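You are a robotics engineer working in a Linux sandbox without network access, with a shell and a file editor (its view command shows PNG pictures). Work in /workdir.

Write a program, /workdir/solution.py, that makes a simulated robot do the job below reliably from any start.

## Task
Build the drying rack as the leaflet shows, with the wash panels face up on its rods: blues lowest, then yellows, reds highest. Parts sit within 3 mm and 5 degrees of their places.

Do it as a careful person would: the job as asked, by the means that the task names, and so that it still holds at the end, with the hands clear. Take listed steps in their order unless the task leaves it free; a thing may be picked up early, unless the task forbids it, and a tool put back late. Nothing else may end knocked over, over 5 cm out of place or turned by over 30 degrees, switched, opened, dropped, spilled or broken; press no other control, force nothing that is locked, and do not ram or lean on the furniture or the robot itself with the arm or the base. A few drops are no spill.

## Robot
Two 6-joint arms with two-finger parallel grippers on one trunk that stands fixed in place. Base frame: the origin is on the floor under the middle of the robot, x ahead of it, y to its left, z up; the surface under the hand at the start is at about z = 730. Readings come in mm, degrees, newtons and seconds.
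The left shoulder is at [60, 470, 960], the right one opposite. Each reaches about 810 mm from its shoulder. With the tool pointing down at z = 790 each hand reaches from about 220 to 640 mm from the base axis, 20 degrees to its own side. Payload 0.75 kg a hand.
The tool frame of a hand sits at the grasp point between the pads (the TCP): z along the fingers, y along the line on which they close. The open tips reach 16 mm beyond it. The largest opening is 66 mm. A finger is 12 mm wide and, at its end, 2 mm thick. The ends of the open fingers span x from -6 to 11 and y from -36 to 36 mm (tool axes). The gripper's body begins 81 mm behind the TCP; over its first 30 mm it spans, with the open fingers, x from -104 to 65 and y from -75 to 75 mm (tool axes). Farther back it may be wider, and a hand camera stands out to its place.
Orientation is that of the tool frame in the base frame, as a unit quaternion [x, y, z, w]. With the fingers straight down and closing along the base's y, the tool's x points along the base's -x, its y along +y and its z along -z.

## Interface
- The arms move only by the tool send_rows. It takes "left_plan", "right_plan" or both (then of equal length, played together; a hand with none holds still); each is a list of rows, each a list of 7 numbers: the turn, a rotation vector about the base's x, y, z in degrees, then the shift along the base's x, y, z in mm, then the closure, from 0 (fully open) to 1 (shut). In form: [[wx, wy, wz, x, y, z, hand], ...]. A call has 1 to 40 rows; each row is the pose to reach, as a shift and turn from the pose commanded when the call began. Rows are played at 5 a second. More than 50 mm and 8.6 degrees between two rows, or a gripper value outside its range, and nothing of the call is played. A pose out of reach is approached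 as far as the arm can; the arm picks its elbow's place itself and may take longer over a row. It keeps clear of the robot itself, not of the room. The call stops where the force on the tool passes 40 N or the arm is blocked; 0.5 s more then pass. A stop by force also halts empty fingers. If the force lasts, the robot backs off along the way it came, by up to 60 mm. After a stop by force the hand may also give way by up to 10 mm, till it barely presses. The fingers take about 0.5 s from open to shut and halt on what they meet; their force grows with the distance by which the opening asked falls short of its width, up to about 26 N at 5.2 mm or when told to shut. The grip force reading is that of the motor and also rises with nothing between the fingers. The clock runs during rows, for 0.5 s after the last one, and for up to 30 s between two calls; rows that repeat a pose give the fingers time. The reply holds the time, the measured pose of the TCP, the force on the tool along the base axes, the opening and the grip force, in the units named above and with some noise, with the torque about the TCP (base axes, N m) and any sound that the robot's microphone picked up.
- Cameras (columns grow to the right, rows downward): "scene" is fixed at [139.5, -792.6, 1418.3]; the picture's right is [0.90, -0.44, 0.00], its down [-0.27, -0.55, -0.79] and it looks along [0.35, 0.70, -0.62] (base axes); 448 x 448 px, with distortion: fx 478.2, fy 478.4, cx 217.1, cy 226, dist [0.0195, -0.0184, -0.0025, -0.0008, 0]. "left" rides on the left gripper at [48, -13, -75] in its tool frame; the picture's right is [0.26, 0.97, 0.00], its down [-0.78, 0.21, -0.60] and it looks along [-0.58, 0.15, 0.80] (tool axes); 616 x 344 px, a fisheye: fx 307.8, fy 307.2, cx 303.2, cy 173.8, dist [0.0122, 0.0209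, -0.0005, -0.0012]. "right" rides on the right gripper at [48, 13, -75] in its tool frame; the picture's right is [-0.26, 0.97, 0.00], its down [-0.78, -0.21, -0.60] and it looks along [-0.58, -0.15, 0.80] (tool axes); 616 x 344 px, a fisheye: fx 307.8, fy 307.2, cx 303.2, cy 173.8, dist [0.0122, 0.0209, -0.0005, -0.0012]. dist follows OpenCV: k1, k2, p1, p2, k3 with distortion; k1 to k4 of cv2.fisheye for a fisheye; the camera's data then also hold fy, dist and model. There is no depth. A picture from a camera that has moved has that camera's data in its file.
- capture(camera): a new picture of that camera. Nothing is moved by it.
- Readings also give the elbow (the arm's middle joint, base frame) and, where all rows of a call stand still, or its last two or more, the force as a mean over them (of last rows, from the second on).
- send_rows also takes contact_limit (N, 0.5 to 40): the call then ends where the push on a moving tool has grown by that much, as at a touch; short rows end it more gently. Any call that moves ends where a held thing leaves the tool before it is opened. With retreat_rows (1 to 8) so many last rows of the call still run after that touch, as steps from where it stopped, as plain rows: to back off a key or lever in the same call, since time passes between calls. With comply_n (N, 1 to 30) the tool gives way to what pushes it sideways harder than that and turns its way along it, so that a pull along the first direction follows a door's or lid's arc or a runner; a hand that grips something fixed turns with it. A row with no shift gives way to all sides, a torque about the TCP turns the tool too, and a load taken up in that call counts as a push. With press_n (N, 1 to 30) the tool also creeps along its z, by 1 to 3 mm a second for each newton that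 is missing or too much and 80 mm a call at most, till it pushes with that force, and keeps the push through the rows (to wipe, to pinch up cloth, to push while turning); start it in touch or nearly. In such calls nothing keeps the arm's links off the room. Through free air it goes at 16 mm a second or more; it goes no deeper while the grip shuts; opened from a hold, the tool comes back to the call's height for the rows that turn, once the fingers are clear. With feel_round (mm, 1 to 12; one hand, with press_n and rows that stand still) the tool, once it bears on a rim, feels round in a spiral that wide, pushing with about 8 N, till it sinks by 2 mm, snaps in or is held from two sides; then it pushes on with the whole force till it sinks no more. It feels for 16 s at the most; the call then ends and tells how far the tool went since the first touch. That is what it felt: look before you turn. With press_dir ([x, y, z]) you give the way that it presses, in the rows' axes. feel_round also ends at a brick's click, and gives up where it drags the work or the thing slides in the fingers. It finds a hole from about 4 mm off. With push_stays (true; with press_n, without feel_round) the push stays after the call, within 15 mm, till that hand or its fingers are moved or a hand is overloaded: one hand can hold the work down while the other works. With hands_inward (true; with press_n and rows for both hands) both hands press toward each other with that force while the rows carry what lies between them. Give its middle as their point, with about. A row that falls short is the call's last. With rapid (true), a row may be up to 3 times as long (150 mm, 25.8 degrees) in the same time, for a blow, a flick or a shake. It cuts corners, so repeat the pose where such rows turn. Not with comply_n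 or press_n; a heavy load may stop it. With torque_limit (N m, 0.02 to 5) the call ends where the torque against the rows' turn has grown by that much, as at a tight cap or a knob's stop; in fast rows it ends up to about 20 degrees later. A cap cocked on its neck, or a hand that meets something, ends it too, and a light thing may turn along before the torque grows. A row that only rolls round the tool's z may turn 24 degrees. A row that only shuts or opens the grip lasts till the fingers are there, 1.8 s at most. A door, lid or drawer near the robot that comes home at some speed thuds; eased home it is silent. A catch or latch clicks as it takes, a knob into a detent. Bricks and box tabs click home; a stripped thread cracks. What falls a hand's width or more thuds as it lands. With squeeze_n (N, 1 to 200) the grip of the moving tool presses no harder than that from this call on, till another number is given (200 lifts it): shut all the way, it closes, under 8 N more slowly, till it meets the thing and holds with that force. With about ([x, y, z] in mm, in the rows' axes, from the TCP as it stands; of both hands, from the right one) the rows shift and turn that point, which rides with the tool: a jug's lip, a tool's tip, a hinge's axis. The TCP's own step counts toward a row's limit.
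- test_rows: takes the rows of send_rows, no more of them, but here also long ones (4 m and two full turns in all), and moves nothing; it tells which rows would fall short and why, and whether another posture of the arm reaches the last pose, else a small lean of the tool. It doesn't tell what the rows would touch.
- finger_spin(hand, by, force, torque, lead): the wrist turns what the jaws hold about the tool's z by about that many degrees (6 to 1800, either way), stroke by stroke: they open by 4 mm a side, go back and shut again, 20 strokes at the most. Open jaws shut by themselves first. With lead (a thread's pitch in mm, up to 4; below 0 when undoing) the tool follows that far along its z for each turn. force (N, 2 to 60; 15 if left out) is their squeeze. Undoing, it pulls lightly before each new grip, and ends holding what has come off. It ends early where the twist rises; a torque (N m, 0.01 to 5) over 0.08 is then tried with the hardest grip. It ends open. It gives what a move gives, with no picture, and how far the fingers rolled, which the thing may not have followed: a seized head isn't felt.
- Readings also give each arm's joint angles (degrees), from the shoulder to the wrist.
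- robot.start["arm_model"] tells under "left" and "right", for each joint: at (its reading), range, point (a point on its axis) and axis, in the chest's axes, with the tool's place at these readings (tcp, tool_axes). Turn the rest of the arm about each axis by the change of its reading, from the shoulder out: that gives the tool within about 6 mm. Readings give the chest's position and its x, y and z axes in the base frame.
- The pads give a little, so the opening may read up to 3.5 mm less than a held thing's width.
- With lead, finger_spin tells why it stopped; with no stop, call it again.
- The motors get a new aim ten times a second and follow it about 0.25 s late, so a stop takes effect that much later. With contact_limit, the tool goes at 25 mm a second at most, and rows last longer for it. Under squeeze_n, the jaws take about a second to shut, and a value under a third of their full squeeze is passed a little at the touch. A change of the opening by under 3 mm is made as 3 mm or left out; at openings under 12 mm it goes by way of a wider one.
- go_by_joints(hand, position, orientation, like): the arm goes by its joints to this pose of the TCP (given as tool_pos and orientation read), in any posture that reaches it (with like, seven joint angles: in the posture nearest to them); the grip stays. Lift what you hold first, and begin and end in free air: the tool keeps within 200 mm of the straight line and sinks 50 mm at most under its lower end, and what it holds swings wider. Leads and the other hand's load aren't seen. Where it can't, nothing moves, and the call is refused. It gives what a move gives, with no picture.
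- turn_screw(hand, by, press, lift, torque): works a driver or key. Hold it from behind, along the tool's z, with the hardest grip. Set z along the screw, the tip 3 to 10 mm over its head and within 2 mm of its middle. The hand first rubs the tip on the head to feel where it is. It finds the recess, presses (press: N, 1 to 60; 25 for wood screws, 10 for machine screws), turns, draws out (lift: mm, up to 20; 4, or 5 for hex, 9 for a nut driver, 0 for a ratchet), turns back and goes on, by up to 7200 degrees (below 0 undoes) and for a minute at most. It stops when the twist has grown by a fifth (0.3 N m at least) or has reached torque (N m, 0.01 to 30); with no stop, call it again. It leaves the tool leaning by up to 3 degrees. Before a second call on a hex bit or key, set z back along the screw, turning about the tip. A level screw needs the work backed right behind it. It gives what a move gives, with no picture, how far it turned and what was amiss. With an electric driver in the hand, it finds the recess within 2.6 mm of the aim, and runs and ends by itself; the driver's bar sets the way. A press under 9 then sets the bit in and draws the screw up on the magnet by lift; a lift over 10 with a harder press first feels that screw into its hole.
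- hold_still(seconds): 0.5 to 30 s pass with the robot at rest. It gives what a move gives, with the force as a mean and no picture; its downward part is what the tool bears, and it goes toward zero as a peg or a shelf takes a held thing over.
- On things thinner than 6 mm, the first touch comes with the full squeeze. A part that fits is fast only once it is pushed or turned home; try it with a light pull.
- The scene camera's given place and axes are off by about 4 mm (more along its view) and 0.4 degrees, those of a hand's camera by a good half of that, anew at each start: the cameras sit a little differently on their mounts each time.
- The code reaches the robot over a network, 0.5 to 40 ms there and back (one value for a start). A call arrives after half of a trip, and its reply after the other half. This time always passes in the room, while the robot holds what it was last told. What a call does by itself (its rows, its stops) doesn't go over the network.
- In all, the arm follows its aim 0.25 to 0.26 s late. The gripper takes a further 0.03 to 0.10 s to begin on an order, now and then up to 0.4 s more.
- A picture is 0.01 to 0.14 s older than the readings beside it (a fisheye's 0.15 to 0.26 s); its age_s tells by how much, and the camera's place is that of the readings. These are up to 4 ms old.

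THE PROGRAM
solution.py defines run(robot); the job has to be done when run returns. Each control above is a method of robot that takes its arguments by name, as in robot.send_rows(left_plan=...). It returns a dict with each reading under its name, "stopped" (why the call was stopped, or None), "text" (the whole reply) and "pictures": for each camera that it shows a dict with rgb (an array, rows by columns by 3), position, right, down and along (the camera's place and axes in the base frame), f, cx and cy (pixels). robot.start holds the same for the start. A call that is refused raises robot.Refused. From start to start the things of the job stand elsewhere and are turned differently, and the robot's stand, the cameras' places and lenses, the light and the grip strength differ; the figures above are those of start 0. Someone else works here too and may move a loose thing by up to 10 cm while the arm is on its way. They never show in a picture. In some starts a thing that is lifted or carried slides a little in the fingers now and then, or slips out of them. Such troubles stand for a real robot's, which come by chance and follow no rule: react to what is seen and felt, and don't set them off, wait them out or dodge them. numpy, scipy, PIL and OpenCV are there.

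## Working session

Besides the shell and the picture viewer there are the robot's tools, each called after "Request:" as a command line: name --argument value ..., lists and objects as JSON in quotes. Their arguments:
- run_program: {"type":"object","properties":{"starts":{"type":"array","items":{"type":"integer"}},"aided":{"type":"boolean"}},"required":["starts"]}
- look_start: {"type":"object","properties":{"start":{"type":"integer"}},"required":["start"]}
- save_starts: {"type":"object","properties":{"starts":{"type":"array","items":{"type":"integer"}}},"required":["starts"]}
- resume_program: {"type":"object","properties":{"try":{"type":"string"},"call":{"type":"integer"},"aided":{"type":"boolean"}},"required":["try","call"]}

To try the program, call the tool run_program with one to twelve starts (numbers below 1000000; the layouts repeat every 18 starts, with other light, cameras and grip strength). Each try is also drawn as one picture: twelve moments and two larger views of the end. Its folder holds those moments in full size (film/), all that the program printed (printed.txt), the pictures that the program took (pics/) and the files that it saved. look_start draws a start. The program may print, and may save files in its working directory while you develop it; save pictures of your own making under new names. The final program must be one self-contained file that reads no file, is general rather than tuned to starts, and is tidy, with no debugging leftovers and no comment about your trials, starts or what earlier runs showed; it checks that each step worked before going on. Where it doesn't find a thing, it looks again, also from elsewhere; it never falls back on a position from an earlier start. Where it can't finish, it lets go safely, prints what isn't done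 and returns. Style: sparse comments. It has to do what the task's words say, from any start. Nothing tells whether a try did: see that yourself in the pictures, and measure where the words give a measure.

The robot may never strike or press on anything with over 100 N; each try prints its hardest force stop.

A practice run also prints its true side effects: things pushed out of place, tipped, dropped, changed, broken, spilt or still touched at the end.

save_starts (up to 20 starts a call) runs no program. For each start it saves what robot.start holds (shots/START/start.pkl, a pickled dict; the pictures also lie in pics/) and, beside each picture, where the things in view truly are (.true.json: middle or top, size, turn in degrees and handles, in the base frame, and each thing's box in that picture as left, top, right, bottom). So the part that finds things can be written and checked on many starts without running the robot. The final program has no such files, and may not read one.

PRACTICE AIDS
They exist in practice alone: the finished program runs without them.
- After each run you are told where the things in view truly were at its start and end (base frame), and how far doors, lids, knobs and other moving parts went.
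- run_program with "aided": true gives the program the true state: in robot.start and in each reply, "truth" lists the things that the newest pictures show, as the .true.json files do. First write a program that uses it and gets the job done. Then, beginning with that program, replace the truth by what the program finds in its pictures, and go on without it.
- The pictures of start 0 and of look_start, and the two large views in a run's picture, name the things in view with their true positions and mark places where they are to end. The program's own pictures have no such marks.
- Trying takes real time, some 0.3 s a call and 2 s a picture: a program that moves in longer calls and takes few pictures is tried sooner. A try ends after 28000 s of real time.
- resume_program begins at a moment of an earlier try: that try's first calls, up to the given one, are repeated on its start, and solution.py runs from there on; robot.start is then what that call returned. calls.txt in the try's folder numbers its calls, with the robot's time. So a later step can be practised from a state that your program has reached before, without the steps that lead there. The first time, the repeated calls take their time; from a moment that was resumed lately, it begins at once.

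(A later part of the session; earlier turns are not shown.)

```bash
cd /workdir; wc -l s/*.py; ls runs | tail -30
```

```text
   84 s/a_geo.py
   48 s/b_kin.py
  134 s/c_shapes.py
  212 s/d_view.py
  107 s/e_find.py
  141 s/f_arm.py
  127 s/g_plan.py
  192 s/h_table.py
  458 s/i_build.py
 1503 total
007_start0
008_start0
009_start0
010_start0
010_start100
010_start120
010_start140
010_start161
010_start19
010_start38
010_start61
010_start80
011_start0
012_start3
013_start3
014_start3
015_start0
015_start6
016_start0
016_start11
016_start6
017_start0
017_start19
017_start7
018_start0
018_start10
018_start17
018_start19
018_start2
018_start7
```

```bash
cd /workdir; cat s/a_geo.py s/b_kin.py s/c_shapes.py
```

```text
"""Builds the drying rack: looks the table over, then moves one part at a time and checks it."""
import functools
import itertools

import cv2
import numpy as np
from scipy import fft
from scipy.optimize import linear_sum_assignment
from scipy.spatial.transform import Rotation

X, Y, Z = np.eye(3)
DOWN = np.diag([-1.0, 1.0, -1.0])
TABLE_Z = 730.0
norm = np.linalg.norm


# ---------------------------------------------------------------- geometry (mm, degrees)

def rot(vec):
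    return Rotation.from_rotvec(vec, degrees=True).as_matrix()


def rotvec(R):
    return Rotation.from_matrix(R).as_rotvec(degrees=True)


def pose(p=(0, 0, 0), R=np.eye(3)):
    T = np.eye(4)
    T[:3, :3], T[:3, 3] = R, p
    return T


def inv(T):
    return pose(-T[:3, :3].T @ T[:3, 3], T[:3, :3].T)


def apply(T, P):
    return np.asarray(P, float) @ np.swapaxes(T[..., :3, :3], -1, -2) + T[..., None, :3, 3]


def unit(v):
    return v / np.maximum(norm(v, axis=-1, keepdims=True), 1e-9)


def angle(a, b):
    return np.degrees(np.arccos(np.clip((unit(a) * unit(b)).sum(-1), -1, 1)))


def shifted(T, d):
    T = T.copy()
    T[..., :3, 3] += d
    return T


def nudged(T, d):
    """T shifted by d[:3] and turned about its own origin by d[3:], in the outer axes."""
    return pose(T[:3, 3] + d[:3], rot(d[3:]) @ T[:3, :3])


def raised(T, height):
    return shifted(T, Z * height)


def gap(A, B):
    """The nudge that takes B to A."""
    return np.r_[A[:3, 3] - B[:3, 3], rotvec(A[:3, :3] @ B[:3, :3].T)]


def grid(*axes):
    return np.stack(np.meshgrid(*axes, indexing='ij'), -1).reshape(-1, len(axes)).astype(float)


def span(low, high, step):
    return np.linspace(low, high, int(np.ceil(abs(high - low) / step)) + 1)


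def wrapped(degrees):
    return (degrees + 180) % 360 - 180


def hand_pose(p, yaw=0, tilt=0, lean=0):
    return pose(p, rot(Z * yaw) @ rot(X * lean) @ rot(-Y * tilt) @ DOWN)


class Chain:
    """Kinematics of one arm, elbow up."""

    def __init__(self, model, chest):
        used = [j for j, axis in enumerate(model['axis']) if np.any(axis)]
        shoulder, elbow, wrist = np.array(model['point'])[used][[1, 2, 4]]
        self.range = np.array(model['range'])[used]
        self.shoulder = shoulder + chest
        self.upper, self.fore, self.hand = norm(elbow - shoulder), norm(wrist - elbow), norm(model['tcp'] - wrist)
        self.crook = model['at'][used[2]] - angle(elbow - shoulder, wrist - elbow)
        self.reach = self.upper + self.fore

    def links(self, q):
        turn, up, fore, roll, bend, spin = rot(
            [Z * q[0], Y * (q[1] + self.crook), Y * (q[1] + q[2]), Z * q[3], Y * q[4], Z * q[5]])
        fore = turn @ fore
        R = fore @ roll @ bend @ spin
        elbow = self.shoulder + self.upper * (turn @ up)[:, 2]
        wrist = elbow + self.fore * fore[:, 2]
        axes = [Z, turn[:, 1], turn[:, 1], fore[:, 2], fore @ roll[:, 1], R[:, 2]]
        points = [self.shoulder, self.shoulder, elbow, wrist, wrist, wrist]
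        return pose(wrist + self.hand * R[:, 2], R), np.array(axes), np.array(points)

    def forward(self, q):
        return self.links(q)[0]

    def jacobian(self, q, at):
        _, axes, points = self.links(q)
        return np.c_[np.radians(np.cross(axes, at - points)), axes].T

    def wrist(self, T):
        return T[..., :3, 3] - self.hand * T[..., :3, 2] - self.shoulder

    def solve(self, T):
        """Joint angles for one pose or many; beyond reach, those of the stretched arm."""
        w, a, b = self.wrist(T), self.upper, self.fore
        d = np.clip(norm(w, axis=-1), 50, self.reach - 0.01)
        turn = np.arctan2(w[..., 1], w[..., 0])
        slope = np.arctan2(np.hypot(w[..., 0], w[..., 1]), w[..., 2])
        up = slope - np.arccos((a * a + d * d - b * b) / (2 * a * d)) - np.radians(self.crook)
        fore = slope + np.arccos((b * b + d * d - a * a) / (2 * b * d))
        F = Rotation.from_euler('ZY', np.c_[turn.ravel(), fore.ravel()]).as_matrix().reshape(*d.shape, 3, 3)
        R = np.swapaxes(F, -1, -2) @ T[..., :3, :3]
        return np.degrees(np.stack([turn, up, fore - up, np.arctan2(R[..., 1, 2], R[..., 0, 2]),
                                    np.arccos(np.clip(R[..., 2, 2], -1, 1)),
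                                    np.arctan2(R[..., 2, 1], -R[..., 2, 0])], -1))


# ---------------------------------------------------------------- shapes: long along x, origin at the bottom (a rod: on its axis)

class Shape:
    """Boxes for hiding and collisions; edge samples (point, tangent, two face normals) for the pictures."""

    def __init__(self, name, boxes, edges=(), rounds=(), pegs=(), step=4.0, tone=0, slop=0.0, contrast=1.0):
        self.name, self.tone, self.slop, self.contrast = name, tone, slop, np.array(contrast)
        self.rounds = list(rounds) + list(pegs)
        self.body = np.array(boxes, float)
        self.boxes = np.array(list(boxes) + [(p - [r, r, 0], q + [r, r, 1.5]) for p, q, r in pegs], float)
        self.low, self.high = self.body[:, 0].min(0), self.body[:, 1].max(0)
        self.middle, self.radius = (self.low + self.high) / 2, norm(self.high - self.low) / 2 + 6
        self.step = step
        self.samples = np.array([(point, unit(q - p), n1, n2) for p, q, n1, n2 in edges
                                 for point in along(p, q, step)]).reshape(-1, 4, 3)
        point, tangent, n1, n2 = self.samples.transpose(1, 0, 2)
        self.top = np.stack([point, tangent, n1 + n2 - Z])[:, point[:, 2] > self.high[2] - 0.01]
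        self.corners = np.array([grid(*box.T) for box in self.boxes])

    def skin(self):
        return np.vstack([box_points(*box, 9) for box in self.boxes])

    def outline(self, eye):
        """Points, tangents and outward directions (zero at creases) of the edges that face the eye."""
        point, tangent, n1, n2 = self.samples.transpose(1, 0, 2)
        front1, front2 = ((eye - point) * n1).sum(1) > 0, ((eye - point) * n2).sum(1) > 0
        found = [np.stack([point, tangent, (n1 + n2) * (front1 != front2)[:, None]], 1)[front1 | front2]]
        for p, q, r in self.rounds:
            axis = unit(q - p)
            view = eye - p - axis * ((eye - p) @ axis)
            sine = min(r / (norm(view) + 1e-6), 0.99)
            points = along(p, q, self.step)
            for side in (-1, 1):
                out = unit(view) * sine + side * np.cross(axis, unit(view)) * np.sqrt(1 - sine ** 2)
                found.append(np.stack(np.broadcast_arrays(points + r * out, axis, out), 1))
        return np.vstack(found).transpose(1, 0, 2)


def along(p, q, step):
    n = max(1, round(norm(q - p) / step))
    return p + (q - p) * ((np.arange(n) + 0.8) / (n + 0.6))[:, None]


def box_points(low, high, step):
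    points = grid(*[span(a, b, step) for a, b in zip(low, high)])
    return points[((points == low) | (points == high)).any(1)]


def prism_edges(profile, half):
    """Edges of an anticlockwise x-z profile drawn out along y."""
    corners = np.insert(np.array(profile, float), 1, 0, axis=1)
    ends = np.roll(corners, -1, 0)
    normals = unit(np.cross(Y, ends - corners))
    edges = [(p + side * half * Y, q + side * half * Y, n, side * Y)
             for p, q, n in zip(corners, ends, normals) for side in (-1, 1)]
    return edges + [(p - half * Y, p + half * Y, n, m) for p, n, m in zip(corners, normals, np.roll(normals, 1, 0))]


def ring_edges(centre, axis, radius, count):
    spoke = unit(np.cross(axis, Y))
    corners = [centre + radius * rot(axis * a) @ spoke for a in np.linspace(0, 360, count + 1)]
    return [(p, q, axis, unit(p + q - 2 * centre)) for p, q in zip(corners, corners[1:])]


def block(name, x, y, z, feet=0, marks=(), **more):
    edges = prism_edges([(-x, feet), (x, feet), (x, z), (-x, z)], y)
    return Shape(name, [((-x, -y, 0), (x, y, z))], edges + list(marks), **more)


def peg(x, y, z):
    return np.array([x, y, z]), np.array([x, y, z + PEG_HEIGHT - 1.5]), 4.0


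def side_shape():
    top, floor, inner, outer = SIDE_HEIGHT, SIDE_HEIGHT - NOTCH_DEPTH, NOTCH_X - 5.5, NOTCH_X + 5.5
    right = [(65, 0), (65, top), (outer, top), (outer, floor), (inner, floor), (inner, top)]
    boxes = [((-65, -8, 0), (65, 8, floor))]
    boxes += [((a, -8, floor - 1), (b, 8, top)) for a, b in ((-65, -outer), (-inner, inner), (outer, 65))]
    return Shape('side', boxes, prism_edges(right + [(-x, z) for x, z in right[::-1]], 8),
                 pegs=[peg(x, 0, top) for x in (-PEG_X, PEG_X)])


def rod_shape():
    ends = [X * x for x in (-106, 106)]
    rims = ring_edges(ends[0], -X, 4.7, 24) + ring_edges(ends[1], X, 4.7, 24)
    return Shape('rod', [((-106, -4.3, -4.3), (106, 4.3, 4.3))], rims, rounds=[(*ends, 4.4)], slop=0.9, contrast=(0.75, 0.62))


def panel_shape():
    paint = np.insert([(-54.5, -22.4), (45.5, -22.4), (45.5, 22.4), (-54.5, 22.4)], 2, PANEL_HEIGHT, axis=1)
    return block('panel', 58, 26, PANEL_HEIGHT, marks=[(p, q, Z, Z) for p, q in zip(paint, np.roll(paint, -1, 0))])


MAT_HEIGHT, BASE_HEIGHT, SIDE_HEIGHT, CAP_HEIGHT, PANEL_HEIGHT, PEG_HEIGHT = 12.0, 17.5, 36.0, 18.0, 3.0, 10.0
PEG_X, NOTCH_X, NOTCH_DEPTH, ROD_RADIUS, STACK_Y, PANEL_Y = 52.0, 28.0, 11.0, 5.0, 90.0, 36.0
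MAT_Z = TABLE_Z + MAT_HEIGHT
MAT = block('mat', 164, 429, MAT_HEIGHT, step=10, tone=-1)
BASE = block('base', 70, 110, BASE_HEIGHT, feet=2, step=5, tone=1,
             pegs=[peg(x, y, BASE_HEIGHT) for x in (-PEG_X, PEG_X) for y in (-STACK_Y, STACK_Y)])
SIDE, ROD, PANEL, CAP = side_shape(), rod_shape(), panel_shape(), block('cap', 65, 8, CAP_HEIGHT)
LEAFLET_WIDTH, LEAFLET_LEAN = 420, 22.0
LEAFLET = Shape('leaflet', [((np.tan(np.radians(LEAFLET_LEAN)) * z - 12, -LEAFLET_WIDTH / 2 - 15, 0), (240, LEAFLET_WIDTH / 2 + 15, z))
                            for z in range(20, 300, 20)])
# What rods and panels first lie on, and how high it holds them.
STANDS = {ROD: (Shape('cradles', [((x - 7, -11, -11), (x + 7, 11, 0)) for x in (-80, 80)]), 6.5),
          PANEL: (Shape('bars', [((x - 5, -28, -10), (x + 5, 28, 0)) for x in (-38, 38)]), 10.0)}

# Cross-sections of a finger: z, x from, x to, and y from, y to beyond half the opening.
FINGER = np.array([(16.5, -2.5, 8.5, 0, 2), (-30, -19, 19, 3, 22.5), (-45, -25, 24, 4, 27.5),
                   (-58, -29, 30, 4.5, 30.5), (-76, -29, 29, 4.5, 32)])


def finger_points(opening, step, grow=0.0):
    """Points round each cross-section: finger, section, point, xyz."""
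    z = span(FINGER[0, 0], FINGER[-1, 0], step)
    x0, x1, y0, y1 = [np.interp(-z, -FINGER[:, 0], FINGER[:, k])[:, None] + grow * (-1) ** k for k in range(1, 5)]
    u, v = np.array([p for p in grid(span(0, 1, 0.2), span(0, 1, 0.34)) if 0 in p or 1 in p]).T
    points = np.stack(np.broadcast_arrays(x0 + u * (x1 - x0), opening / 2 + y0 + v * (y1 - y0), z[:, None] + grow), -1)
    return np.stack([points, points * [1, -1, 1]])


@functools.lru_cache(None)
def hand_points(opening):
    fingers = finger_points(opening, 8).reshape(-1, 3)
    fingers = fingers[np.unique(np.round(fingers / [7, 5, 1]), axis=0, return_index=True)[1]]
    tips = grid([-2.5, 3, 8.5], np.outer([-1, 1], [opening / 2, opening / 2 + 2]).ravel(), [TIP[2]])
    return np.vstack([tips, fingers, HAND_SKIN])


TIP, LENS, SIGHT = np.array([(3, 0, 16.5), (48, -13, -75), (-0.58, 0, 0.81)])
HAND = np.array([((-30, -76, -110), (30, 76, -72)), ((40, -25, -93), (66, 25, -69)),
                 ((-112, -22, -150), (-40, 22, -89)), ((-45, -45, -230), (45, 45, -110))], float)
HAND_SKIN = np.vstack([box_points(*box, step) for box, step in zip(HAND, (15, 13, 20, 30))])
```

```bash
cd /workdir; cat s/d_view.py s/e_find.py
```

```text
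# ---------------------------------------------------------------- pictures

# Doubt about a pose, along and about x, y and z.
LEVEL, RESTING, IN_NOTCH = (3, 3, 0.05, 0.05, 0.05, 3), (2, 2, 0.4, 0.3, 0.3, 1.5), (0.2, 2, 0.1, 0.05, 0.05, 0.1)
FREE, HELD = (4, 4, 3, 3, 3, 3), (3, 0.3, 3, 0.5, 3, 0.5)


class Thing:
    """Something on the table, on the base or in a hand, whose pose the pictures refine."""

    def __init__(self, shape, T, doubt=LEVEL):
        self.shape, self.local, self.doubt = shape, T, doubt
        self.offset = np.zeros(6)
        self.holder = self.colour = None
        self.since = 0

    @property
    def T(self):
        return self.holder.T @ self.local if self.holder else self.local

    @property
    def middle(self):
        return apply(self.T, self.shape.middle)[0]

    def set(self, T, holder=None):
        self.local, self.holder, self.offset = inv(holder.T) @ T if holder else T, holder, np.zeros(6)

    def nudge(self, d):
        self.local = nudged(self.local, d)


class View:
    """One picture of a hand camera, with the arm's posture."""

    def __init__(self, arm, picture, number):
        self.arm, self.q, self.number = arm, arm.q, number
        self.f, self.c = np.array([picture['f'], picture['fy']]), np.array([picture['cx'], picture['cy']])
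        self.dist = picture['dist']
        axes = rot(rotvec(np.stack([picture['right'], picture['down'], picture['along']], 1)))
        self.mount = inv(arm.chain.forward(self.q)) @ pose(picture['position'], axes)
        self.slack, self.offset, self.doubt = np.zeros(6), np.zeros(6), np.repeat([0.4, 0.12], 3)
        image = cv2.GaussianBlur(picture['rgb'].astype(np.float32), (0, 0), 0.8)
        self.image = (image * 256).astype(np.uint16)
        self.size = np.array(image.shape[1::-1])
        self.clear = np.ones(image.shape[:2], np.uint8)
        lens = inv(self.mount @ arm.mount_error())
        for finger in finger_points(arm.opening, 3, grow=arm.blur):
            for piece in np.concatenate([finger[1:], finger[:-1]], 1):
                seen = apply(lens, piece)
                if seen[:, 2].max() > 0:
                    cv2.fillConvexPoly(self.clear, cv2.convexHull(self.project(seen).astype(np.int32)), 0)

    def nudge(self, d):
        self.slack = self.slack + d

    def tool(self):
        return nudged(self.arm.calibrated(self.q), self.slack)

    def camera(self):
        return self.tool() @ self.mount @ self.arm.mount_error()

    def project(self, P):
        r = np.hypot(P[..., 0], P[..., 1]) + 1e-9
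        a = np.arctan2(r, P[..., 2])
        b, k = np.minimum(a * a, 2.5), self.dist
        return P[..., :2] * (a * (1 + b * (k[0] + b * (k[1] + b * (k[2] + b * k[3])))) / r)[..., None] * self.f + self.c

    def pixel(self, uv):
        u = np.clip(uv + 0.5, 0, self.size - 1).astype(np.intp)
        return u[..., 1], u[..., 0]

    def shows(self, uv):
        return ((uv > 2) & (uv < self.size - 3)).all(-1) & (self.clear[self.pixel(uv)] > 0)

    def sample(self, uv):
        uv = uv.astype(np.float32)
        return cv2.remap(self.image, uv, None, cv2.INTER_LINEAR, borderMode=cv2.BORDER_REPLICATE).astype(np.float32) / 256

    def match(self, uv, normal, reach, tone=0):
        """Distance along each normal to the likeliest edge (NaN for none); tone asks for a light or dark inside."""
        step = max(0.5, reach / 10)
        s = np.arange(-reach - 2 * step, reach + 2.01 * step, step)
        line = uv[:, None] + normal[:, None] * s[:, None]
        profile = sum(self.sample(line + k * normal[:, None, ::-1] * [1, -1]) for k in (-1.5, 0, 1.5)) / 3
        change = profile[:, 2:] - profile[:, :-2]
        slope = np.maximum(-tone * change.sum(2), 0) if tone else norm(change, axis=2)
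        before, here, after = slope[:, :-2], slope[:, 1:-1], slope[:, 2:]
        peak = (here >= before) & (here > after) & (here > 2 + 0.02 * profile[:, 2:-2].max(2))
        peak &= self.shows(line[:, 2:-2])
        score = peak * here ** (1.0 if tone else 0.5) * np.exp(-(s[2:-2] / reach) ** 2)
        best = np.arange(len(uv)), score.argmax(1)
        bend = np.minimum(before[best] - 2 * here[best] + after[best], -1e-6)
        distance = s[2:-2][best[1]] + step * (before[best] - after[best]) / (2 * bend)
        return np.where(score[best] > 0, distance, np.nan)


class Edges:
    """The edges of a thing that a view should show."""

    def __init__(self, view, thing, others, top_only=False):
        self.view, self.thing = view, thing
        camera, T = view.camera(), placed(thing, view)
        eye, lens = camera[:3, 3], inv(camera)
        point, tangent, out = thing.shape.top if top_only else thing.shape.outline(apply(inv(T), eye)[0])
        point, tangent, out = apply(T, point), tangent @ T[:3, :3].T, out @ T[:3, :3].T
        keep = view.shows(view.project(apply(lens, point)))
        blockers = {thing, *others} if thing.shape is SIDE else {*others} - {thing}
        keep[keep] = ~hidden(view, eye, point[keep], blockers)
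        self.point, seen = point[keep], apply(lens, point[keep])
        self.uv = view.project(seen)
        self.flow = np.stack([view.project(seen + 0.1 * axis) - self.uv for axis in camera[:3, :3]], 2) * 10
        self.normal = unit(np.einsum('nij,nj->ni', self.flow, tangent[keep]))[:, ::-1] * [1, -1]
        self.pull = np.einsum('ni,nij->nj', self.normal, self.flow)
        # Close to the lens, distances count in larger units than pixels.
        scale = np.where((self.pull * out[keep]).sum(1) < 0, -1, 1) * np.maximum(norm(self.pull, axis=1) / 2.8, 1)
        self.normal, self.pull = self.normal * scale[:, None], self.pull / scale[:, None]
        self.lengthwise = np.abs(tangent[keep] @ T[:3, 0]) > 0.9
        self.slop = thing.shape.slop * norm(self.pull, axis=1) * self.lengthwise

    def __len__(self):
        return len(self.point)

    def jacobian(self, origin):
        """Pixels along the normals for a nudge of the thing about the origin."""
        return np.c_[self.pull, np.radians(np.cross(self.point - origin, self.pull))]


def placed(thing, view):
    return view.tool() @ thing.local if thing.holder is view.arm else thing.T


def hidden(view, eye, points, things):
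    covered = np.zeros(len(points), bool)
    rays = points - eye
    length = (rays * rays).sum(1)
    for thing in things:
        if thing.since > view.number:
            continue
        T = placed(thing, view)
        middle = T[:3, :3] @ thing.shape.middle + T[:3, 3] - eye
        share = np.clip(rays @ middle / length, 0, 1)
        near = np.flatnonzero(norm(rays * share[:, None] - middle, axis=1) < thing.shape.radius)
        if len(near):
            inset = np.array([1, -1])[:, None] * (0.2 if thing.shape is not MAT else 1.5)
            cuts = (thing.shape.body + inset - (eye - T[:3, 3]) @ T[:3, :3]) / (rays[near] @ T[:3, :3] + 1e-9)[:, None, None]
            enter, leave = cuts.min(2).max(2), cuts.max(2).min(2)
            covered[near] |= ((enter < leave) & (enter < 1) & (leave > 0)).any(1)
    return covered


def in_sight(view, thing):
    camera = view.camera()
    middle = apply(inv(camera) @ placed(thing, view), thing.shape.middle)[0]
    distance = norm(middle)
    return (thing.since <= view.number and distance < 330 + thing.shape.radius
            and (distance < thing.shape.radius or angle(middle, Z) < 66 + np.degrees(np.arcsin(thing.shape.radius / distance))))


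def adjust(unknowns, views, things, others, reaches):
    """Fits the unknowns (arms, views, things) to the things' edges in the views, with a narrowing reach in pixels."""
    pairs = [(view, thing) for view in views for thing in things if in_sight(view, thing)]
    prior = np.diag(np.concatenate([u.doubt for u in unknowns]) ** -2.0)
    ends = np.cumsum([len(u.offset) for u in unknowns])
    slot = {u: np.arange(end - len(u.offset), end) for u, end in zip(unknowns, ends)}
    for reach in reaches:
        information, push = prior.copy(), -prior @ np.concatenate([u.offset for u in unknowns])
        for view, thing in pairs:
            tone = thing.shape.tone * (reach > 6)
            edges = Edges(view, thing, others, top_only=bool(tone))
            blocks = [(slot[u], J) for u, J in sensitivities(edges) if u in slot] if len(edges) > 5 else []
            if not blocks:
                continue
            distance = view.match(edges.uv, edges.normal, reach + edges.slop.mean(), tone)
            good, scale = np.isfinite(distance), max(0.6, reach / 4) + edges.slop
            group = edges.lengthwise[good].astype(int)
            weight = 1 / (scale ** 2 + distance ** 2)[good] / (1 + np.bincount(group, minlength=2)[group] / 20)
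            index, J = np.concatenate([b[0] for b in blocks]), np.hstack([b[1][good] for b in blocks])
            information[np.ix_(index, index)] += (J.T * weight) @ J
            push[index] += (J.T * weight) @ distance[good]
        step = np.linalg.solve(information, push)
        for u in unknowns:
            u.nudge(step[slot[u]])
            u.offset = u.offset + step[slot[u]]


def sensitivities(edges):
    view, thing, arm = edges.view, edges.thing, edges.view.arm
    tool, camera = view.tool(), view.camera()
    own = edges.jacobian(placed(thing, view)[:3, 3])
    if thing.holder is arm:
        return [(thing, own @ np.kron(np.eye(2), tool[:3, :3]))]
    hand = -edges.jacobian(tool[:3, 3])
    joints = hand @ arm.chain.jacobian(view.q + arm.error[:6], tool[:3, 3] - arm.error[6:9])
    mount = -edges.jacobian(camera[:3, 3]) @ np.kron(np.eye(2), camera[:3, :3])
    blocks = [(view, hand), (arm, np.c_[joints, hand[:, :3], mount])]
    if thing.holder:
        below = thing.holder.T
        return blocks + [(thing, own @ np.kron(np.eye(2), below[:3, :3])), (thing.holder, edges.jacobian(below[:3, 3]))]
    return blocks + [(thing, own)]


def support(thing, views, others):
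    """The shares of a thing's lengthwise and crosswise edges that the views bear out, and how many they show."""
    hits, counts = np.zeros(2), np.zeros(2)
    for edges in (Edges(view, thing, others) for view in views if in_sight(view, thing)):
        if len(edges):
            hit = np.abs(edges.view.match(edges.uv, edges.normal, 2.5 + edges.slop.mean())) < 1.1 + edges.slop
            hits += hit[edges.lengthwise].sum(), hit[~edges.lengthwise].sum()
            counts += edges.lengthwise.sum(), (~edges.lengthwise).sum()
    return (hits / thing.shape.contrast + 1) / (counts + 2), counts


# ---------------------------------------------------------------- finding things

AREA = np.array([(150.0, -660.0), (860.0, 740.0)])
UPRIGHT, LYING = np.eye(3), rot(X * 90)
# How a top looks from above: weight of its edges, then brightness + j saturation inside and around it.
LOOKS = {BASE: (0.2, 1 - 2j, -1 - 2j), MAT: (1, -1j, 1j), PANEL: (1, 0.5 + 0.25j, -0.4),
         SIDE: (1, 0.3 + 0.3j, -0.3), CAP: (1, -0.3 + 0.6j, 0), ROD: (1, 0.6 - 0.6j, -0.6)}


def line_map(image):
    """Thin lines as complex numbers of their doubled direction, about equally strong whatever their contrast."""
    doubled = -((cv2.Sobel(image, cv2.CV_32F, 1, 0) - 1j * cv2.Sobel(image, cv2.CV_32F, 0, 1)) ** 2).sum(2)
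    strength = np.sqrt(np.abs(doubled)) / (30 + image.max(2))
    ridge = np.maximum(strength - cv2.GaussianBlur(strength, (0, 0), 1.5), 0)
    lines = doubled / (np.abs(doubled) + 1e-6) * ridge ** 2 / (ridge ** 2 + 0.15 ** 2)
    return cv2.GaussianBlur(lines.real, (0, 0), 0.8) + 1j * cv2.GaussianBlur(lines.imag, (0, 0), 0.8)


def overlay(views, plane, xs, ys, known):
    """Lines and colours of all views, laid over each other on a plane, without the known things."""
    total = np.zeros((3, len(xs), len(ys)), np.complex64)
    for view in views:
        camera = view.camera()
        *foot, drop = apply(inv(plane), camera[:3, 3])[0]
        i, j = (slice(*np.searchsorted(axis, at + max(1.6 * drop, 300) * np.array([-1, 1]))) for axis, at in zip((xs, ys), foot))
        points = apply(plane, np.stack(np.broadcast_arrays(xs[i, None], ys[j], 0), -1))
        if min(points.shape) < 3 or drop < 30:
            continue
        seen = apply(inv(camera), points)
        uv = view.project(seen)
        shown = view.shows(uv)
        shown[shown] = ~hidden(view, camera[:3, 3], points[shown] * 1.05 - camera[:3, 3] * 0.05, known)
        weight = cv2.erode(shown.astype(np.float32), None) * drop ** 2 * 4e4 / (seen * seen).sum(-1) ** 2
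        patch = view.sample(uv)
        bright = patch.max(2) + 1
        colour = bright / 255 - 0.5 + 1j * (0.7 - patch.min(2) / bright)
        total[:, i, j] += weight * np.stack([line_map(patch), colour, np.ones_like(colour)])
    return total[:2] / (total[2].real + 0.08)


def pattern(shape, R, top, cell):
    """Points and weights of the top of a shape that rests turned by R."""
    point, tangent, out = (a @ R.T for a in shape.outline(R.T @ (Z * 1e5 + [1, 1, 0])))
    keep = (np.abs(point[:, 2] - top) < 1) & (np.abs(tangent[:, 2]) < 0.1)
    point, tangent, out = point[keep, :2], tangent[keep] @ [1, 1j, 0], unit(out[keep, :2])
    rim = out.any(1)
    edge, inner, outer = LOOKS[shape]
    inset = {BASE: 20, PANEL: 8}.get(shape, 2 * cell)
    bands = np.vstack([point[rim] - inset * out[rim], point[rim] + inset * out[rim]])
    return ((point @ [1, 1j], -edge * tangent ** 2 / len(point)),
            (bands @ [1, 1j], np.repeat([inner, outer], rim.sum()) / rim.sum()))


def proposals(shape, R, floor, views, count, area=AREA, cell=5.0, known=()):
    """The likeliest level poses of a shape turned by R and resting at that height, best first, with their scores."""
    heights = shape.body.reshape(-1, 3) @ R[2] if shape is not ROD else np.array([-ROD_RADIUS, 0])
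    maps = overlay(views, pose(Z * (floor + np.ptp(heights))), *(np.arange(*ends, cell) for ends in area.T), known)
    size = [fft.next_fast_len(n + 30) for n in maps.shape[1:]]
    spectra, patterns = fft.fft2(maps, size), pattern(shape, R, heights.max(), cell)
    best, best_yaw = np.full(size, -9, np.float32), np.zeros(size, np.float32)
    whole = 180 if R is UPRIGHT and shape is not PANEL else 360
    for yaw in np.arange(-90, whole - 90, min(3, 100 * cell / shape.radius)):
        turn, kernels = np.exp(1j * np.radians(yaw)), np.zeros_like(spectra)
        for kernel, (points, weights), factor in zip(kernels, patterns, (turn ** 2, 1)):
            cells = np.round(points * turn / cell)
            np.add.at(kernel, (cells.real.astype(int) % size[0], cells.imag.astype(int) % size[1]), weights * factor)
        score = fft.ifft2((spectra * fft.fft2(kernels).conj()).sum(0)).real
        best_yaw[score > best] = yaw
        best = np.maximum(best, score)
    peaks = np.argwhere(best == cv2.dilate(best, np.ones((9, 9))))
    peaks = peaks[np.argsort(-best[tuple(peaks.T)])[:count]]
    return [(best[i, j], pose((*area[0] + [i * cell, j * cell], floor - heights.min()), rot(Z * best_yaw[i, j]) @ R))
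            for i, j in peaks]


def fit(thing, starts, doubt, views, others, reaches=(6, 4, 3, 2)):
    """Fits a thing from each of the starts (in its holder's frame) and keeps the best, the first at a tie."""
    results = []
    for start in starts:
        thing.local, thing.offset, thing.doubt = start, np.zeros(6), doubt
        adjust([thing], views, [thing], others, reaches)
        shares = support(thing, views, others)[0]
        results.append((shares.mean() + 0.04 * (not results), thing.local, shares))
    _, thing.local, shares = max(results, key=lambda result: result[0])
    thing.offset = np.zeros(6)
    return shares


def tilts(T, shape):
    """Starts for a thing that may lean on something."""
    centre = pose(shape.middle)
    return [raised(T @ centre @ pose(R=rot([roll, pitch, 0])) @ inv(centre), dz)
            for roll, pitch, dz in [(0, 0, 0), (0, 0, 6), (0, 0, -6), (13, 0, 0), (-13, 0, 0), (0, 6, 0), (0, -6, 0)]]


def paint_hue(panel, views, others):
    """The hue of a panel's wash, from its least bleached pictures."""
    points, colours = apply(panel.T, grid(span(-45, 35, 10), span(-15, 15, 10), [PANEL_HEIGHT])), []
    for view in views:
        if in_sight(view, panel):
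            camera = view.camera()
            uv = view.project(apply(inv(camera), points))
            colours += list(view.sample(uv[None])[0][view.shows(uv) & ~hidden(view, camera[:3, 3], points, others)])
    colours = np.array(sorted(colours, key=sum) or [np.zeros(3)])
    return cv2.cvtColor(colours[:len(colours) // 2 + 1].mean(0, dtype=np.float32)[None, None], cv2.COLOR_RGB2HSV)[0, 0, 0]
```

```bash
cd /workdir; cat s/f_arm.py s/g_plan.py
```

```text
# ---------------------------------------------------------------- the arms

WIDE = 66.0
LAG = np.array([0.25, 0.55, 0.45, 0.15, 0.2, 0.15])
SWING = np.array([1.0, 2.5, 2.0, 1.2, 1.2, 1.2])
PRESS_LEAD = 8.0


class Halted(Exception):
    """A move was stopped before its end."""

    def __init__(self, arm, reason):
        super().__init__(reason)
        self.arm = arm


class Arm:
    """One arm. All poses are true ones: the readings as corrected by the pictures."""

    def __init__(self, robot, name, side):
        self.robot, self.name, self.side = robot, name, side
        self.chain = Chain(robot.start['arm_model'][name], robot.start['chest position'])
        # Errors of the six joints, of the shoulder's place and of the camera's mount.
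        self.error, self.offset = np.zeros(15), np.zeros(15)
        self.doubt = np.repeat([1, 2.5, 4, 2, 0.25], [3, 3, 2, 4, 3])
        self.slack, self.blur, self.asked = np.zeros(6), 3.0, WIDE
        self.load = None
        self.note(robot.start)
        self.restart()

    def note(self, reply):
        R = Rotation.from_quat(reply[self.name + '_orientation']).as_matrix()
        self.q = self.chain.solve(pose(reply[self.name + '_tool_pos'], R))
        self.opening = reply[self.name + '_opening']

    def nudge(self, d):
        self.error = self.error + d

    def calibrated(self, q):
        return shifted(self.chain.forward(q + self.error[:6]), self.error[6:9])

    def mount_error(self):
        return pose(self.error[9:12], rot(self.error[12:]))

    def pose_at(self, q):
        return nudged(self.calibrated(q), self.slack)

    @property
    def T(self):
        return self.pose_at(self.q)

    @property
    def meant(self):
        return self.pose_at(self.goal)

    def joints(self, T):
        T = shifted(T, -self.slack[:3] - self.error[6:9])
        T[..., :3, :3] = rot(-self.slack[3:]) @ T[..., :3, :3]
        return self.chain.solve(T) - self.error[:6]

    def strain(self, T):
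        """The cost of holding the tool at these poses; infinite out of reach."""
        q, stretch = self.joints(T), norm(self.chain.wrist(shifted(T, -self.error[6:9])), axis=-1)
        room = np.minimum(q - self.chain.range[:, 0], self.chain.range[:, 1] - q).min(-1)
        fine = (room > 3) & (stretch < self.chain.reach - 8) & (stretch > 230) & (q[..., 4] > 12)
        cost = (np.maximum(stretch - 540, 0) / 32) ** 2 + (angle(T[..., :3, 2], -Z) / 25) ** 2
        cost += (q[..., 3] / 90) ** 2 + (np.maximum(30 - q[..., 4], 0) / 14) ** 2 + np.abs(q[..., 5] / 130) ** 3
        return np.where(fine, cost, np.inf)

    def within_reach(self, T):
        wrist = self.chain.wrist(shifted(T, -self.error[6:9]))
        spare = np.sqrt((self.chain.reach - 10) ** 2 - wrist[2] ** 2) - norm(wrist[:2])
        return shifted(T, unit(wrist * [1, 1, 0]) * min(spare, 0))

    def line(self, A, B, step):
        d = gap(B, A)
        count = int(max(norm(d[:3]), 5 * norm(d[3:])) / step) + 1
        return [self.joints(nudged(A, d * (k + 1) / count)) for k in range(count)]

    def arc(self, a, b, step):
        coarse = [self.chain.forward(q) for q in np.linspace(a, b, 7)]
        d = np.array([gap(A, B) for A, B in zip(coarse, coarse[1:])])
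        length = 6 * max(norm(d[:, :3], axis=1).max(), 5 * norm(d[:, 3:], axis=1).max())
        return list(np.linspace(a, b, int(max(length, 4 * np.abs(b - a).max()) / step) + 2)[1:])

    def play(self, path, **options):
        """Goes through the joint targets, leading each joint by its friction."""
        aims, origin = [], self.aim
        for q in path:
            self.way = np.where(np.abs(q - self.goal) > 0.01, np.sign(q - self.goal), self.way)
            last, self.goal, self.aim = self.aim, q, self.chain.forward(q + LAG * self.way)
            step = gap(self.aim, last)
            count = int(max(norm(step[:3]) / 48, norm(step[3:]) / 8.3)) + 1
            aims += [nudged(last, step * (k + 1) / count) for k in range(count)]
        for start in range(0, len(aims), 40):
            rows = [[*np.roll(gap(aim, origin), 3).tolist(), 1 - self.asked / WIDE] for aim in aims[start:start + 40]]
            reply = self.robot.send_rows(**{self.name + '_plan': rows}, **options)
            self.note(reply)
            origin = aims[start + len(rows) - 1]
            if reply['stopped']:
                self.restart()
                raise Halted(self, reply['stopped'])

    def restart(self):
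        """Takes the command to be where the arm is."""
        self.goal, self.aim, self.way = self.q, self.chain.forward(self.q), np.zeros(6)

    def learn(self, share=1.0):
        """After a move through free air: leads the next ones by what this one missed, and returns that."""
        miss = gap(self.meant, self.T)
        self.aim = nudged(self.aim, -share * np.clip(miss, -20, 20))
        return miss

    def slide(self, T, step):
        self.play(self.line(self.meant, T, step) + [self.joints(T)])

    def settle(self, T, tolerance):
        """Comes down to a pose with every joint sliding, again and again until they happen to stick close to it."""
        q = self.joints(T)
        travel = self.joints(raised(T, -15)) - q
        start = q - np.where(travel < -0.01, -1, 1) * np.maximum(np.abs(travel), SWING)
        for attempt in range(10):
            self.play(self.arc(self.goal, start, 15) + list(np.linspace(start, q, 7)) + [q] * 2)
            miss = self.learn(1 / min(attempt + 1, 3))
            log('  settle', miss)  # dev
            if norm(miss * [1, 1, 0.35, 0.5, 0.5, 1]) < tolerance * (1 + attempt / 8):
                break

    def press(self, force):
        """Sinks until the tool bears with this force."""
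        start = self.T
        self.play([self.goal] * 14, press_n=force, press_dir=[0, 0, -1])
        sunk = start[2, 3] - self.T[2, 3]
        self.goal = self.joints(raised(self.meant, -sunk))
        self.aim = raised(self.aim, -sunk - PRESS_LEAD)

    def grip(self, opening, rows=3, **options):
        self.asked = float(np.clip(opening, 0, WIDE))
        self.play([self.goal] * rows, **options)


# ---------------------------------------------------------------- planning

class Terrain:
    """The height of all that stands on the table, grown by a row of margins."""
    CELL = 2.0
    # Margin beside and above things, and the cost of breaking it. The last is the one for travel.
    MARGINS = np.array([(0, 0, np.inf), (3, 0, 12), (5, 2.5, 3), (10, 5, 1), (20, 18, 0.2)])

    def __init__(self, things):
        height = np.full(((AREA[1] - AREA[0]) / self.CELL).astype(int), TABLE_Z, np.float32)
        boxes = [corners for thing in things for corners in apply(thing.T, thing.shape.corners)]
        for corners in sorted(boxes, key=lambda corners: corners[:, 2].max()):
            cells = np.round(((corners[:, :2] - AREA[0]) / self.CELL - 0.5) * 16).astype(np.int32)
            cv2.fillConvexPoly(height, cv2.convexHull(cells[:, ::-1].copy()), corners[:, 2].max(), shift=4)
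        discs = [cv2.getStructuringElement(cv2.MORPH_ELLIPSE, (2 * int(r / self.CELL) + 1,) * 2) for r in self.MARGINS[:, 0]]
        self.maps = np.dstack([cv2.dilate(height, disc) + np.float32(lift) for disc, lift in zip(discs, self.MARGINS[:, 1])])
        self.maps[..., -1] = np.maximum(self.maps[..., -1], MAT_Z + SIDE_HEIGHT + PEG_HEIGHT + 6)

    def under(self, points):
        cells = np.clip((points[..., :2] - AREA[0]) / self.CELL, 0, np.array(self.maps.shape[:2]) - 1).astype(np.intp)
        return self.maps[cells[..., 0], cells[..., 1]]

    def room(self, T, points):
        """How far the points clear each margin, for each pose."""
        found = [np.zeros((0, len(self.MARGINS)))]
        for start in range(0, len(T), 200):
            at = apply(T[start:start + 200], points)
            found.append((at[..., 2:] - self.under(at)).min(1))
        return np.vstack(found)

    def cost(self, T, points):
        return np.where(self.room(T, points) < 0, self.MARGINS[:, 2], 0).max(1)


class Grasp:
    """A pose of the tool in a part's frame, with the finger tips `bite` past the point of contact."""

    def __init__(self, R, contact, bite, width, opening, cost, seats=True):
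        self.pose = pose(contact, R) @ pose(Z * bite - TIP)
        self.width, self.opening, self.cost, self.seats = width, opening, cost, seats


@functools.cache
def grasps(shape):
    """Across the thickness, with an offset and a tilt; a side also by its middle tooth, which lets it be stood up."""
    # Width, height of the contact, offsets, and openings and bites with their costs.
    width, z, offsets, openings, bites = {
        SIDE: (16, 27, (0, 14, 45), {38: 0, 26: 1.5}, {9: 0}),
        CAP: (16, 11, (0, 20, 40), {38: 0, 26: 1.5}, {7: 0}),
        ROD: (10, 0, (0, 25, 50), {28: 0}, {6.5: 0, 3: 3}),
        PANEL: (52, 1.5, (0, 14, 49), {WIDE: 0, 60: 2}, {6.5: 0, 1.0: 5})}[shape]
    found = [Grasp(rot(Y * tilt) @ DOWN, (x, 0, z), bite, width, opening, (x / 25) ** 2 + openings[opening] + bites[bite])
             for x, tilt, opening, bite in itertools.product({*offsets, *np.negative(offsets)}, (0, 12, -12, 22, -22, -32, -42),
                                                             openings, bites)]
    if shape is PANEL:
        found += [Grasp(rot(Z * 180) @ DOWN, (0, 0, z), bite, width, WIDE, 1 + bites[bite]) for bite in bites]
    if shape is SIDE:
        found += [Grasp(rot(X * roll) @ rot(Z * 90) @ DOWN, (0, 0, 31.5), 4, 45, 50, 7, seats=False)
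                  for roll in (0, 25, -25, 38, -38, 45, -45, 52, -52)]
    return [grasp for grasp in found if not inside(apply(inv(grasp.pose), shape.skin), HAND, 6).any()]


def inside(points, boxes, margin):
    return ((points[:, None] > boxes[:, 0] - margin) & (points[:, None] < boxes[:, 1] + margin)).all(2).any(1)


@functools.cache
def symmetries(shape):
    yaws, rolls = (0,) if shape is PANEL else (0, 180), (0, 12, -12, 24, -24) if shape is ROD else (0,)
    return np.array([pose(R=rot(Z * yaw) @ rot(X * roll)) for yaw in yaws for roll in rolls])


def awkwardness(arm, T, opening, terrain):
    """The cost of these tool poses, and of coming straight down to them."""
    cost = np.maximum(arm.strain(T), arm.strain(raised(T, 30)))
    fine = cost < 20
    cost[fine] += terrain.cost(T[fine], hand_points(opening))
    return np.where(fine, cost, np.inf)


class Plan:
    """The cheapest ways to bring a part to its goal: at once, or by way of berths and the other hand.

    With no goal, any berth will do.
    """

    def __init__(self, arms, shape, goal, berths, terrain):
        self.shape, self.terrain = shape, terrain
        self.holds = list(itertools.product(arms, grasps(shape)))
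        self.places, penalties = map(np.array, zip(*([] if goal is None else [(goal, 0)]) + berths))
        self.is_goal = (np.arange(len(penalties)) == 0) & (goal is not None)
        self.own = np.array([grasp.cost + 4 for _, grasp in self.holds])
        costs = self.costs(self.places, terrain).min(1)
        costs[np.ix_(self.is_goal, [not grasp.seats for _, grasp in self.holds])] = np.inf
        self.remaining = np.where(self.is_goal | (goal is None), penalties, np.inf)
        for _ in range(3):
            ways = costs + self.remaining[:, None]
            self.onward, self.direct = ways.min(0), self.is_goal[ways.argmin(0)]
            self.remaining = np.minimum(self.remaining, (costs + self.own + self.onward).min(1) + penalties)

    def costs(self, poses, terrain):
        """By pose, symmetry and hold."""
        alike = poses[:, None] @ symmetries(self.shape)
        return np.stack([awkwardness(arm, alike @ grasp.pose, grasp.opening, terrain) for arm, grasp in self.holds], -1)

    def pick(self, part, terrain, avoid):
        """The cost of the whole way for this part, and the move to begin with."""
        total = self.costs(part.T[None], terrain)[0] + self.own + self.onward + [avoid.count(hold) * 4 for hold in self.holds]
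        s, h = np.unravel_index(total.argmin(), total.shape)
        return total[s, h], Move(part, *self.holds[h], symmetries(self.shape)[s], self.direct[h])

    def put(self, move):
        """The remaining cost for the part in the hand, where it goes next, and whether that is the goal."""
        alike = self.places[:, None] @ symmetries(self.shape)
        total = awkwardness(move.arm, alike @ inv(move.part.local), move.grasp.opening, self.terrain) + self.remaining[:, None]
        total[self.is_goal] += 0 if move.grasp.seats else np.inf
        p, s = np.unravel_index(total.argmin(), total.shape)
        return total[p, s], alike[p, s], self.is_goal[p]


class Move:
    """One part's way from a grip to a release."""

    def __init__(self, part, arm, grasp, symmetry, direct):
        self.part, self.arm, self.grasp, self.symmetry, self.direct = part, arm, grasp, symmetry, direct
        self.slot = self.origin = None
```

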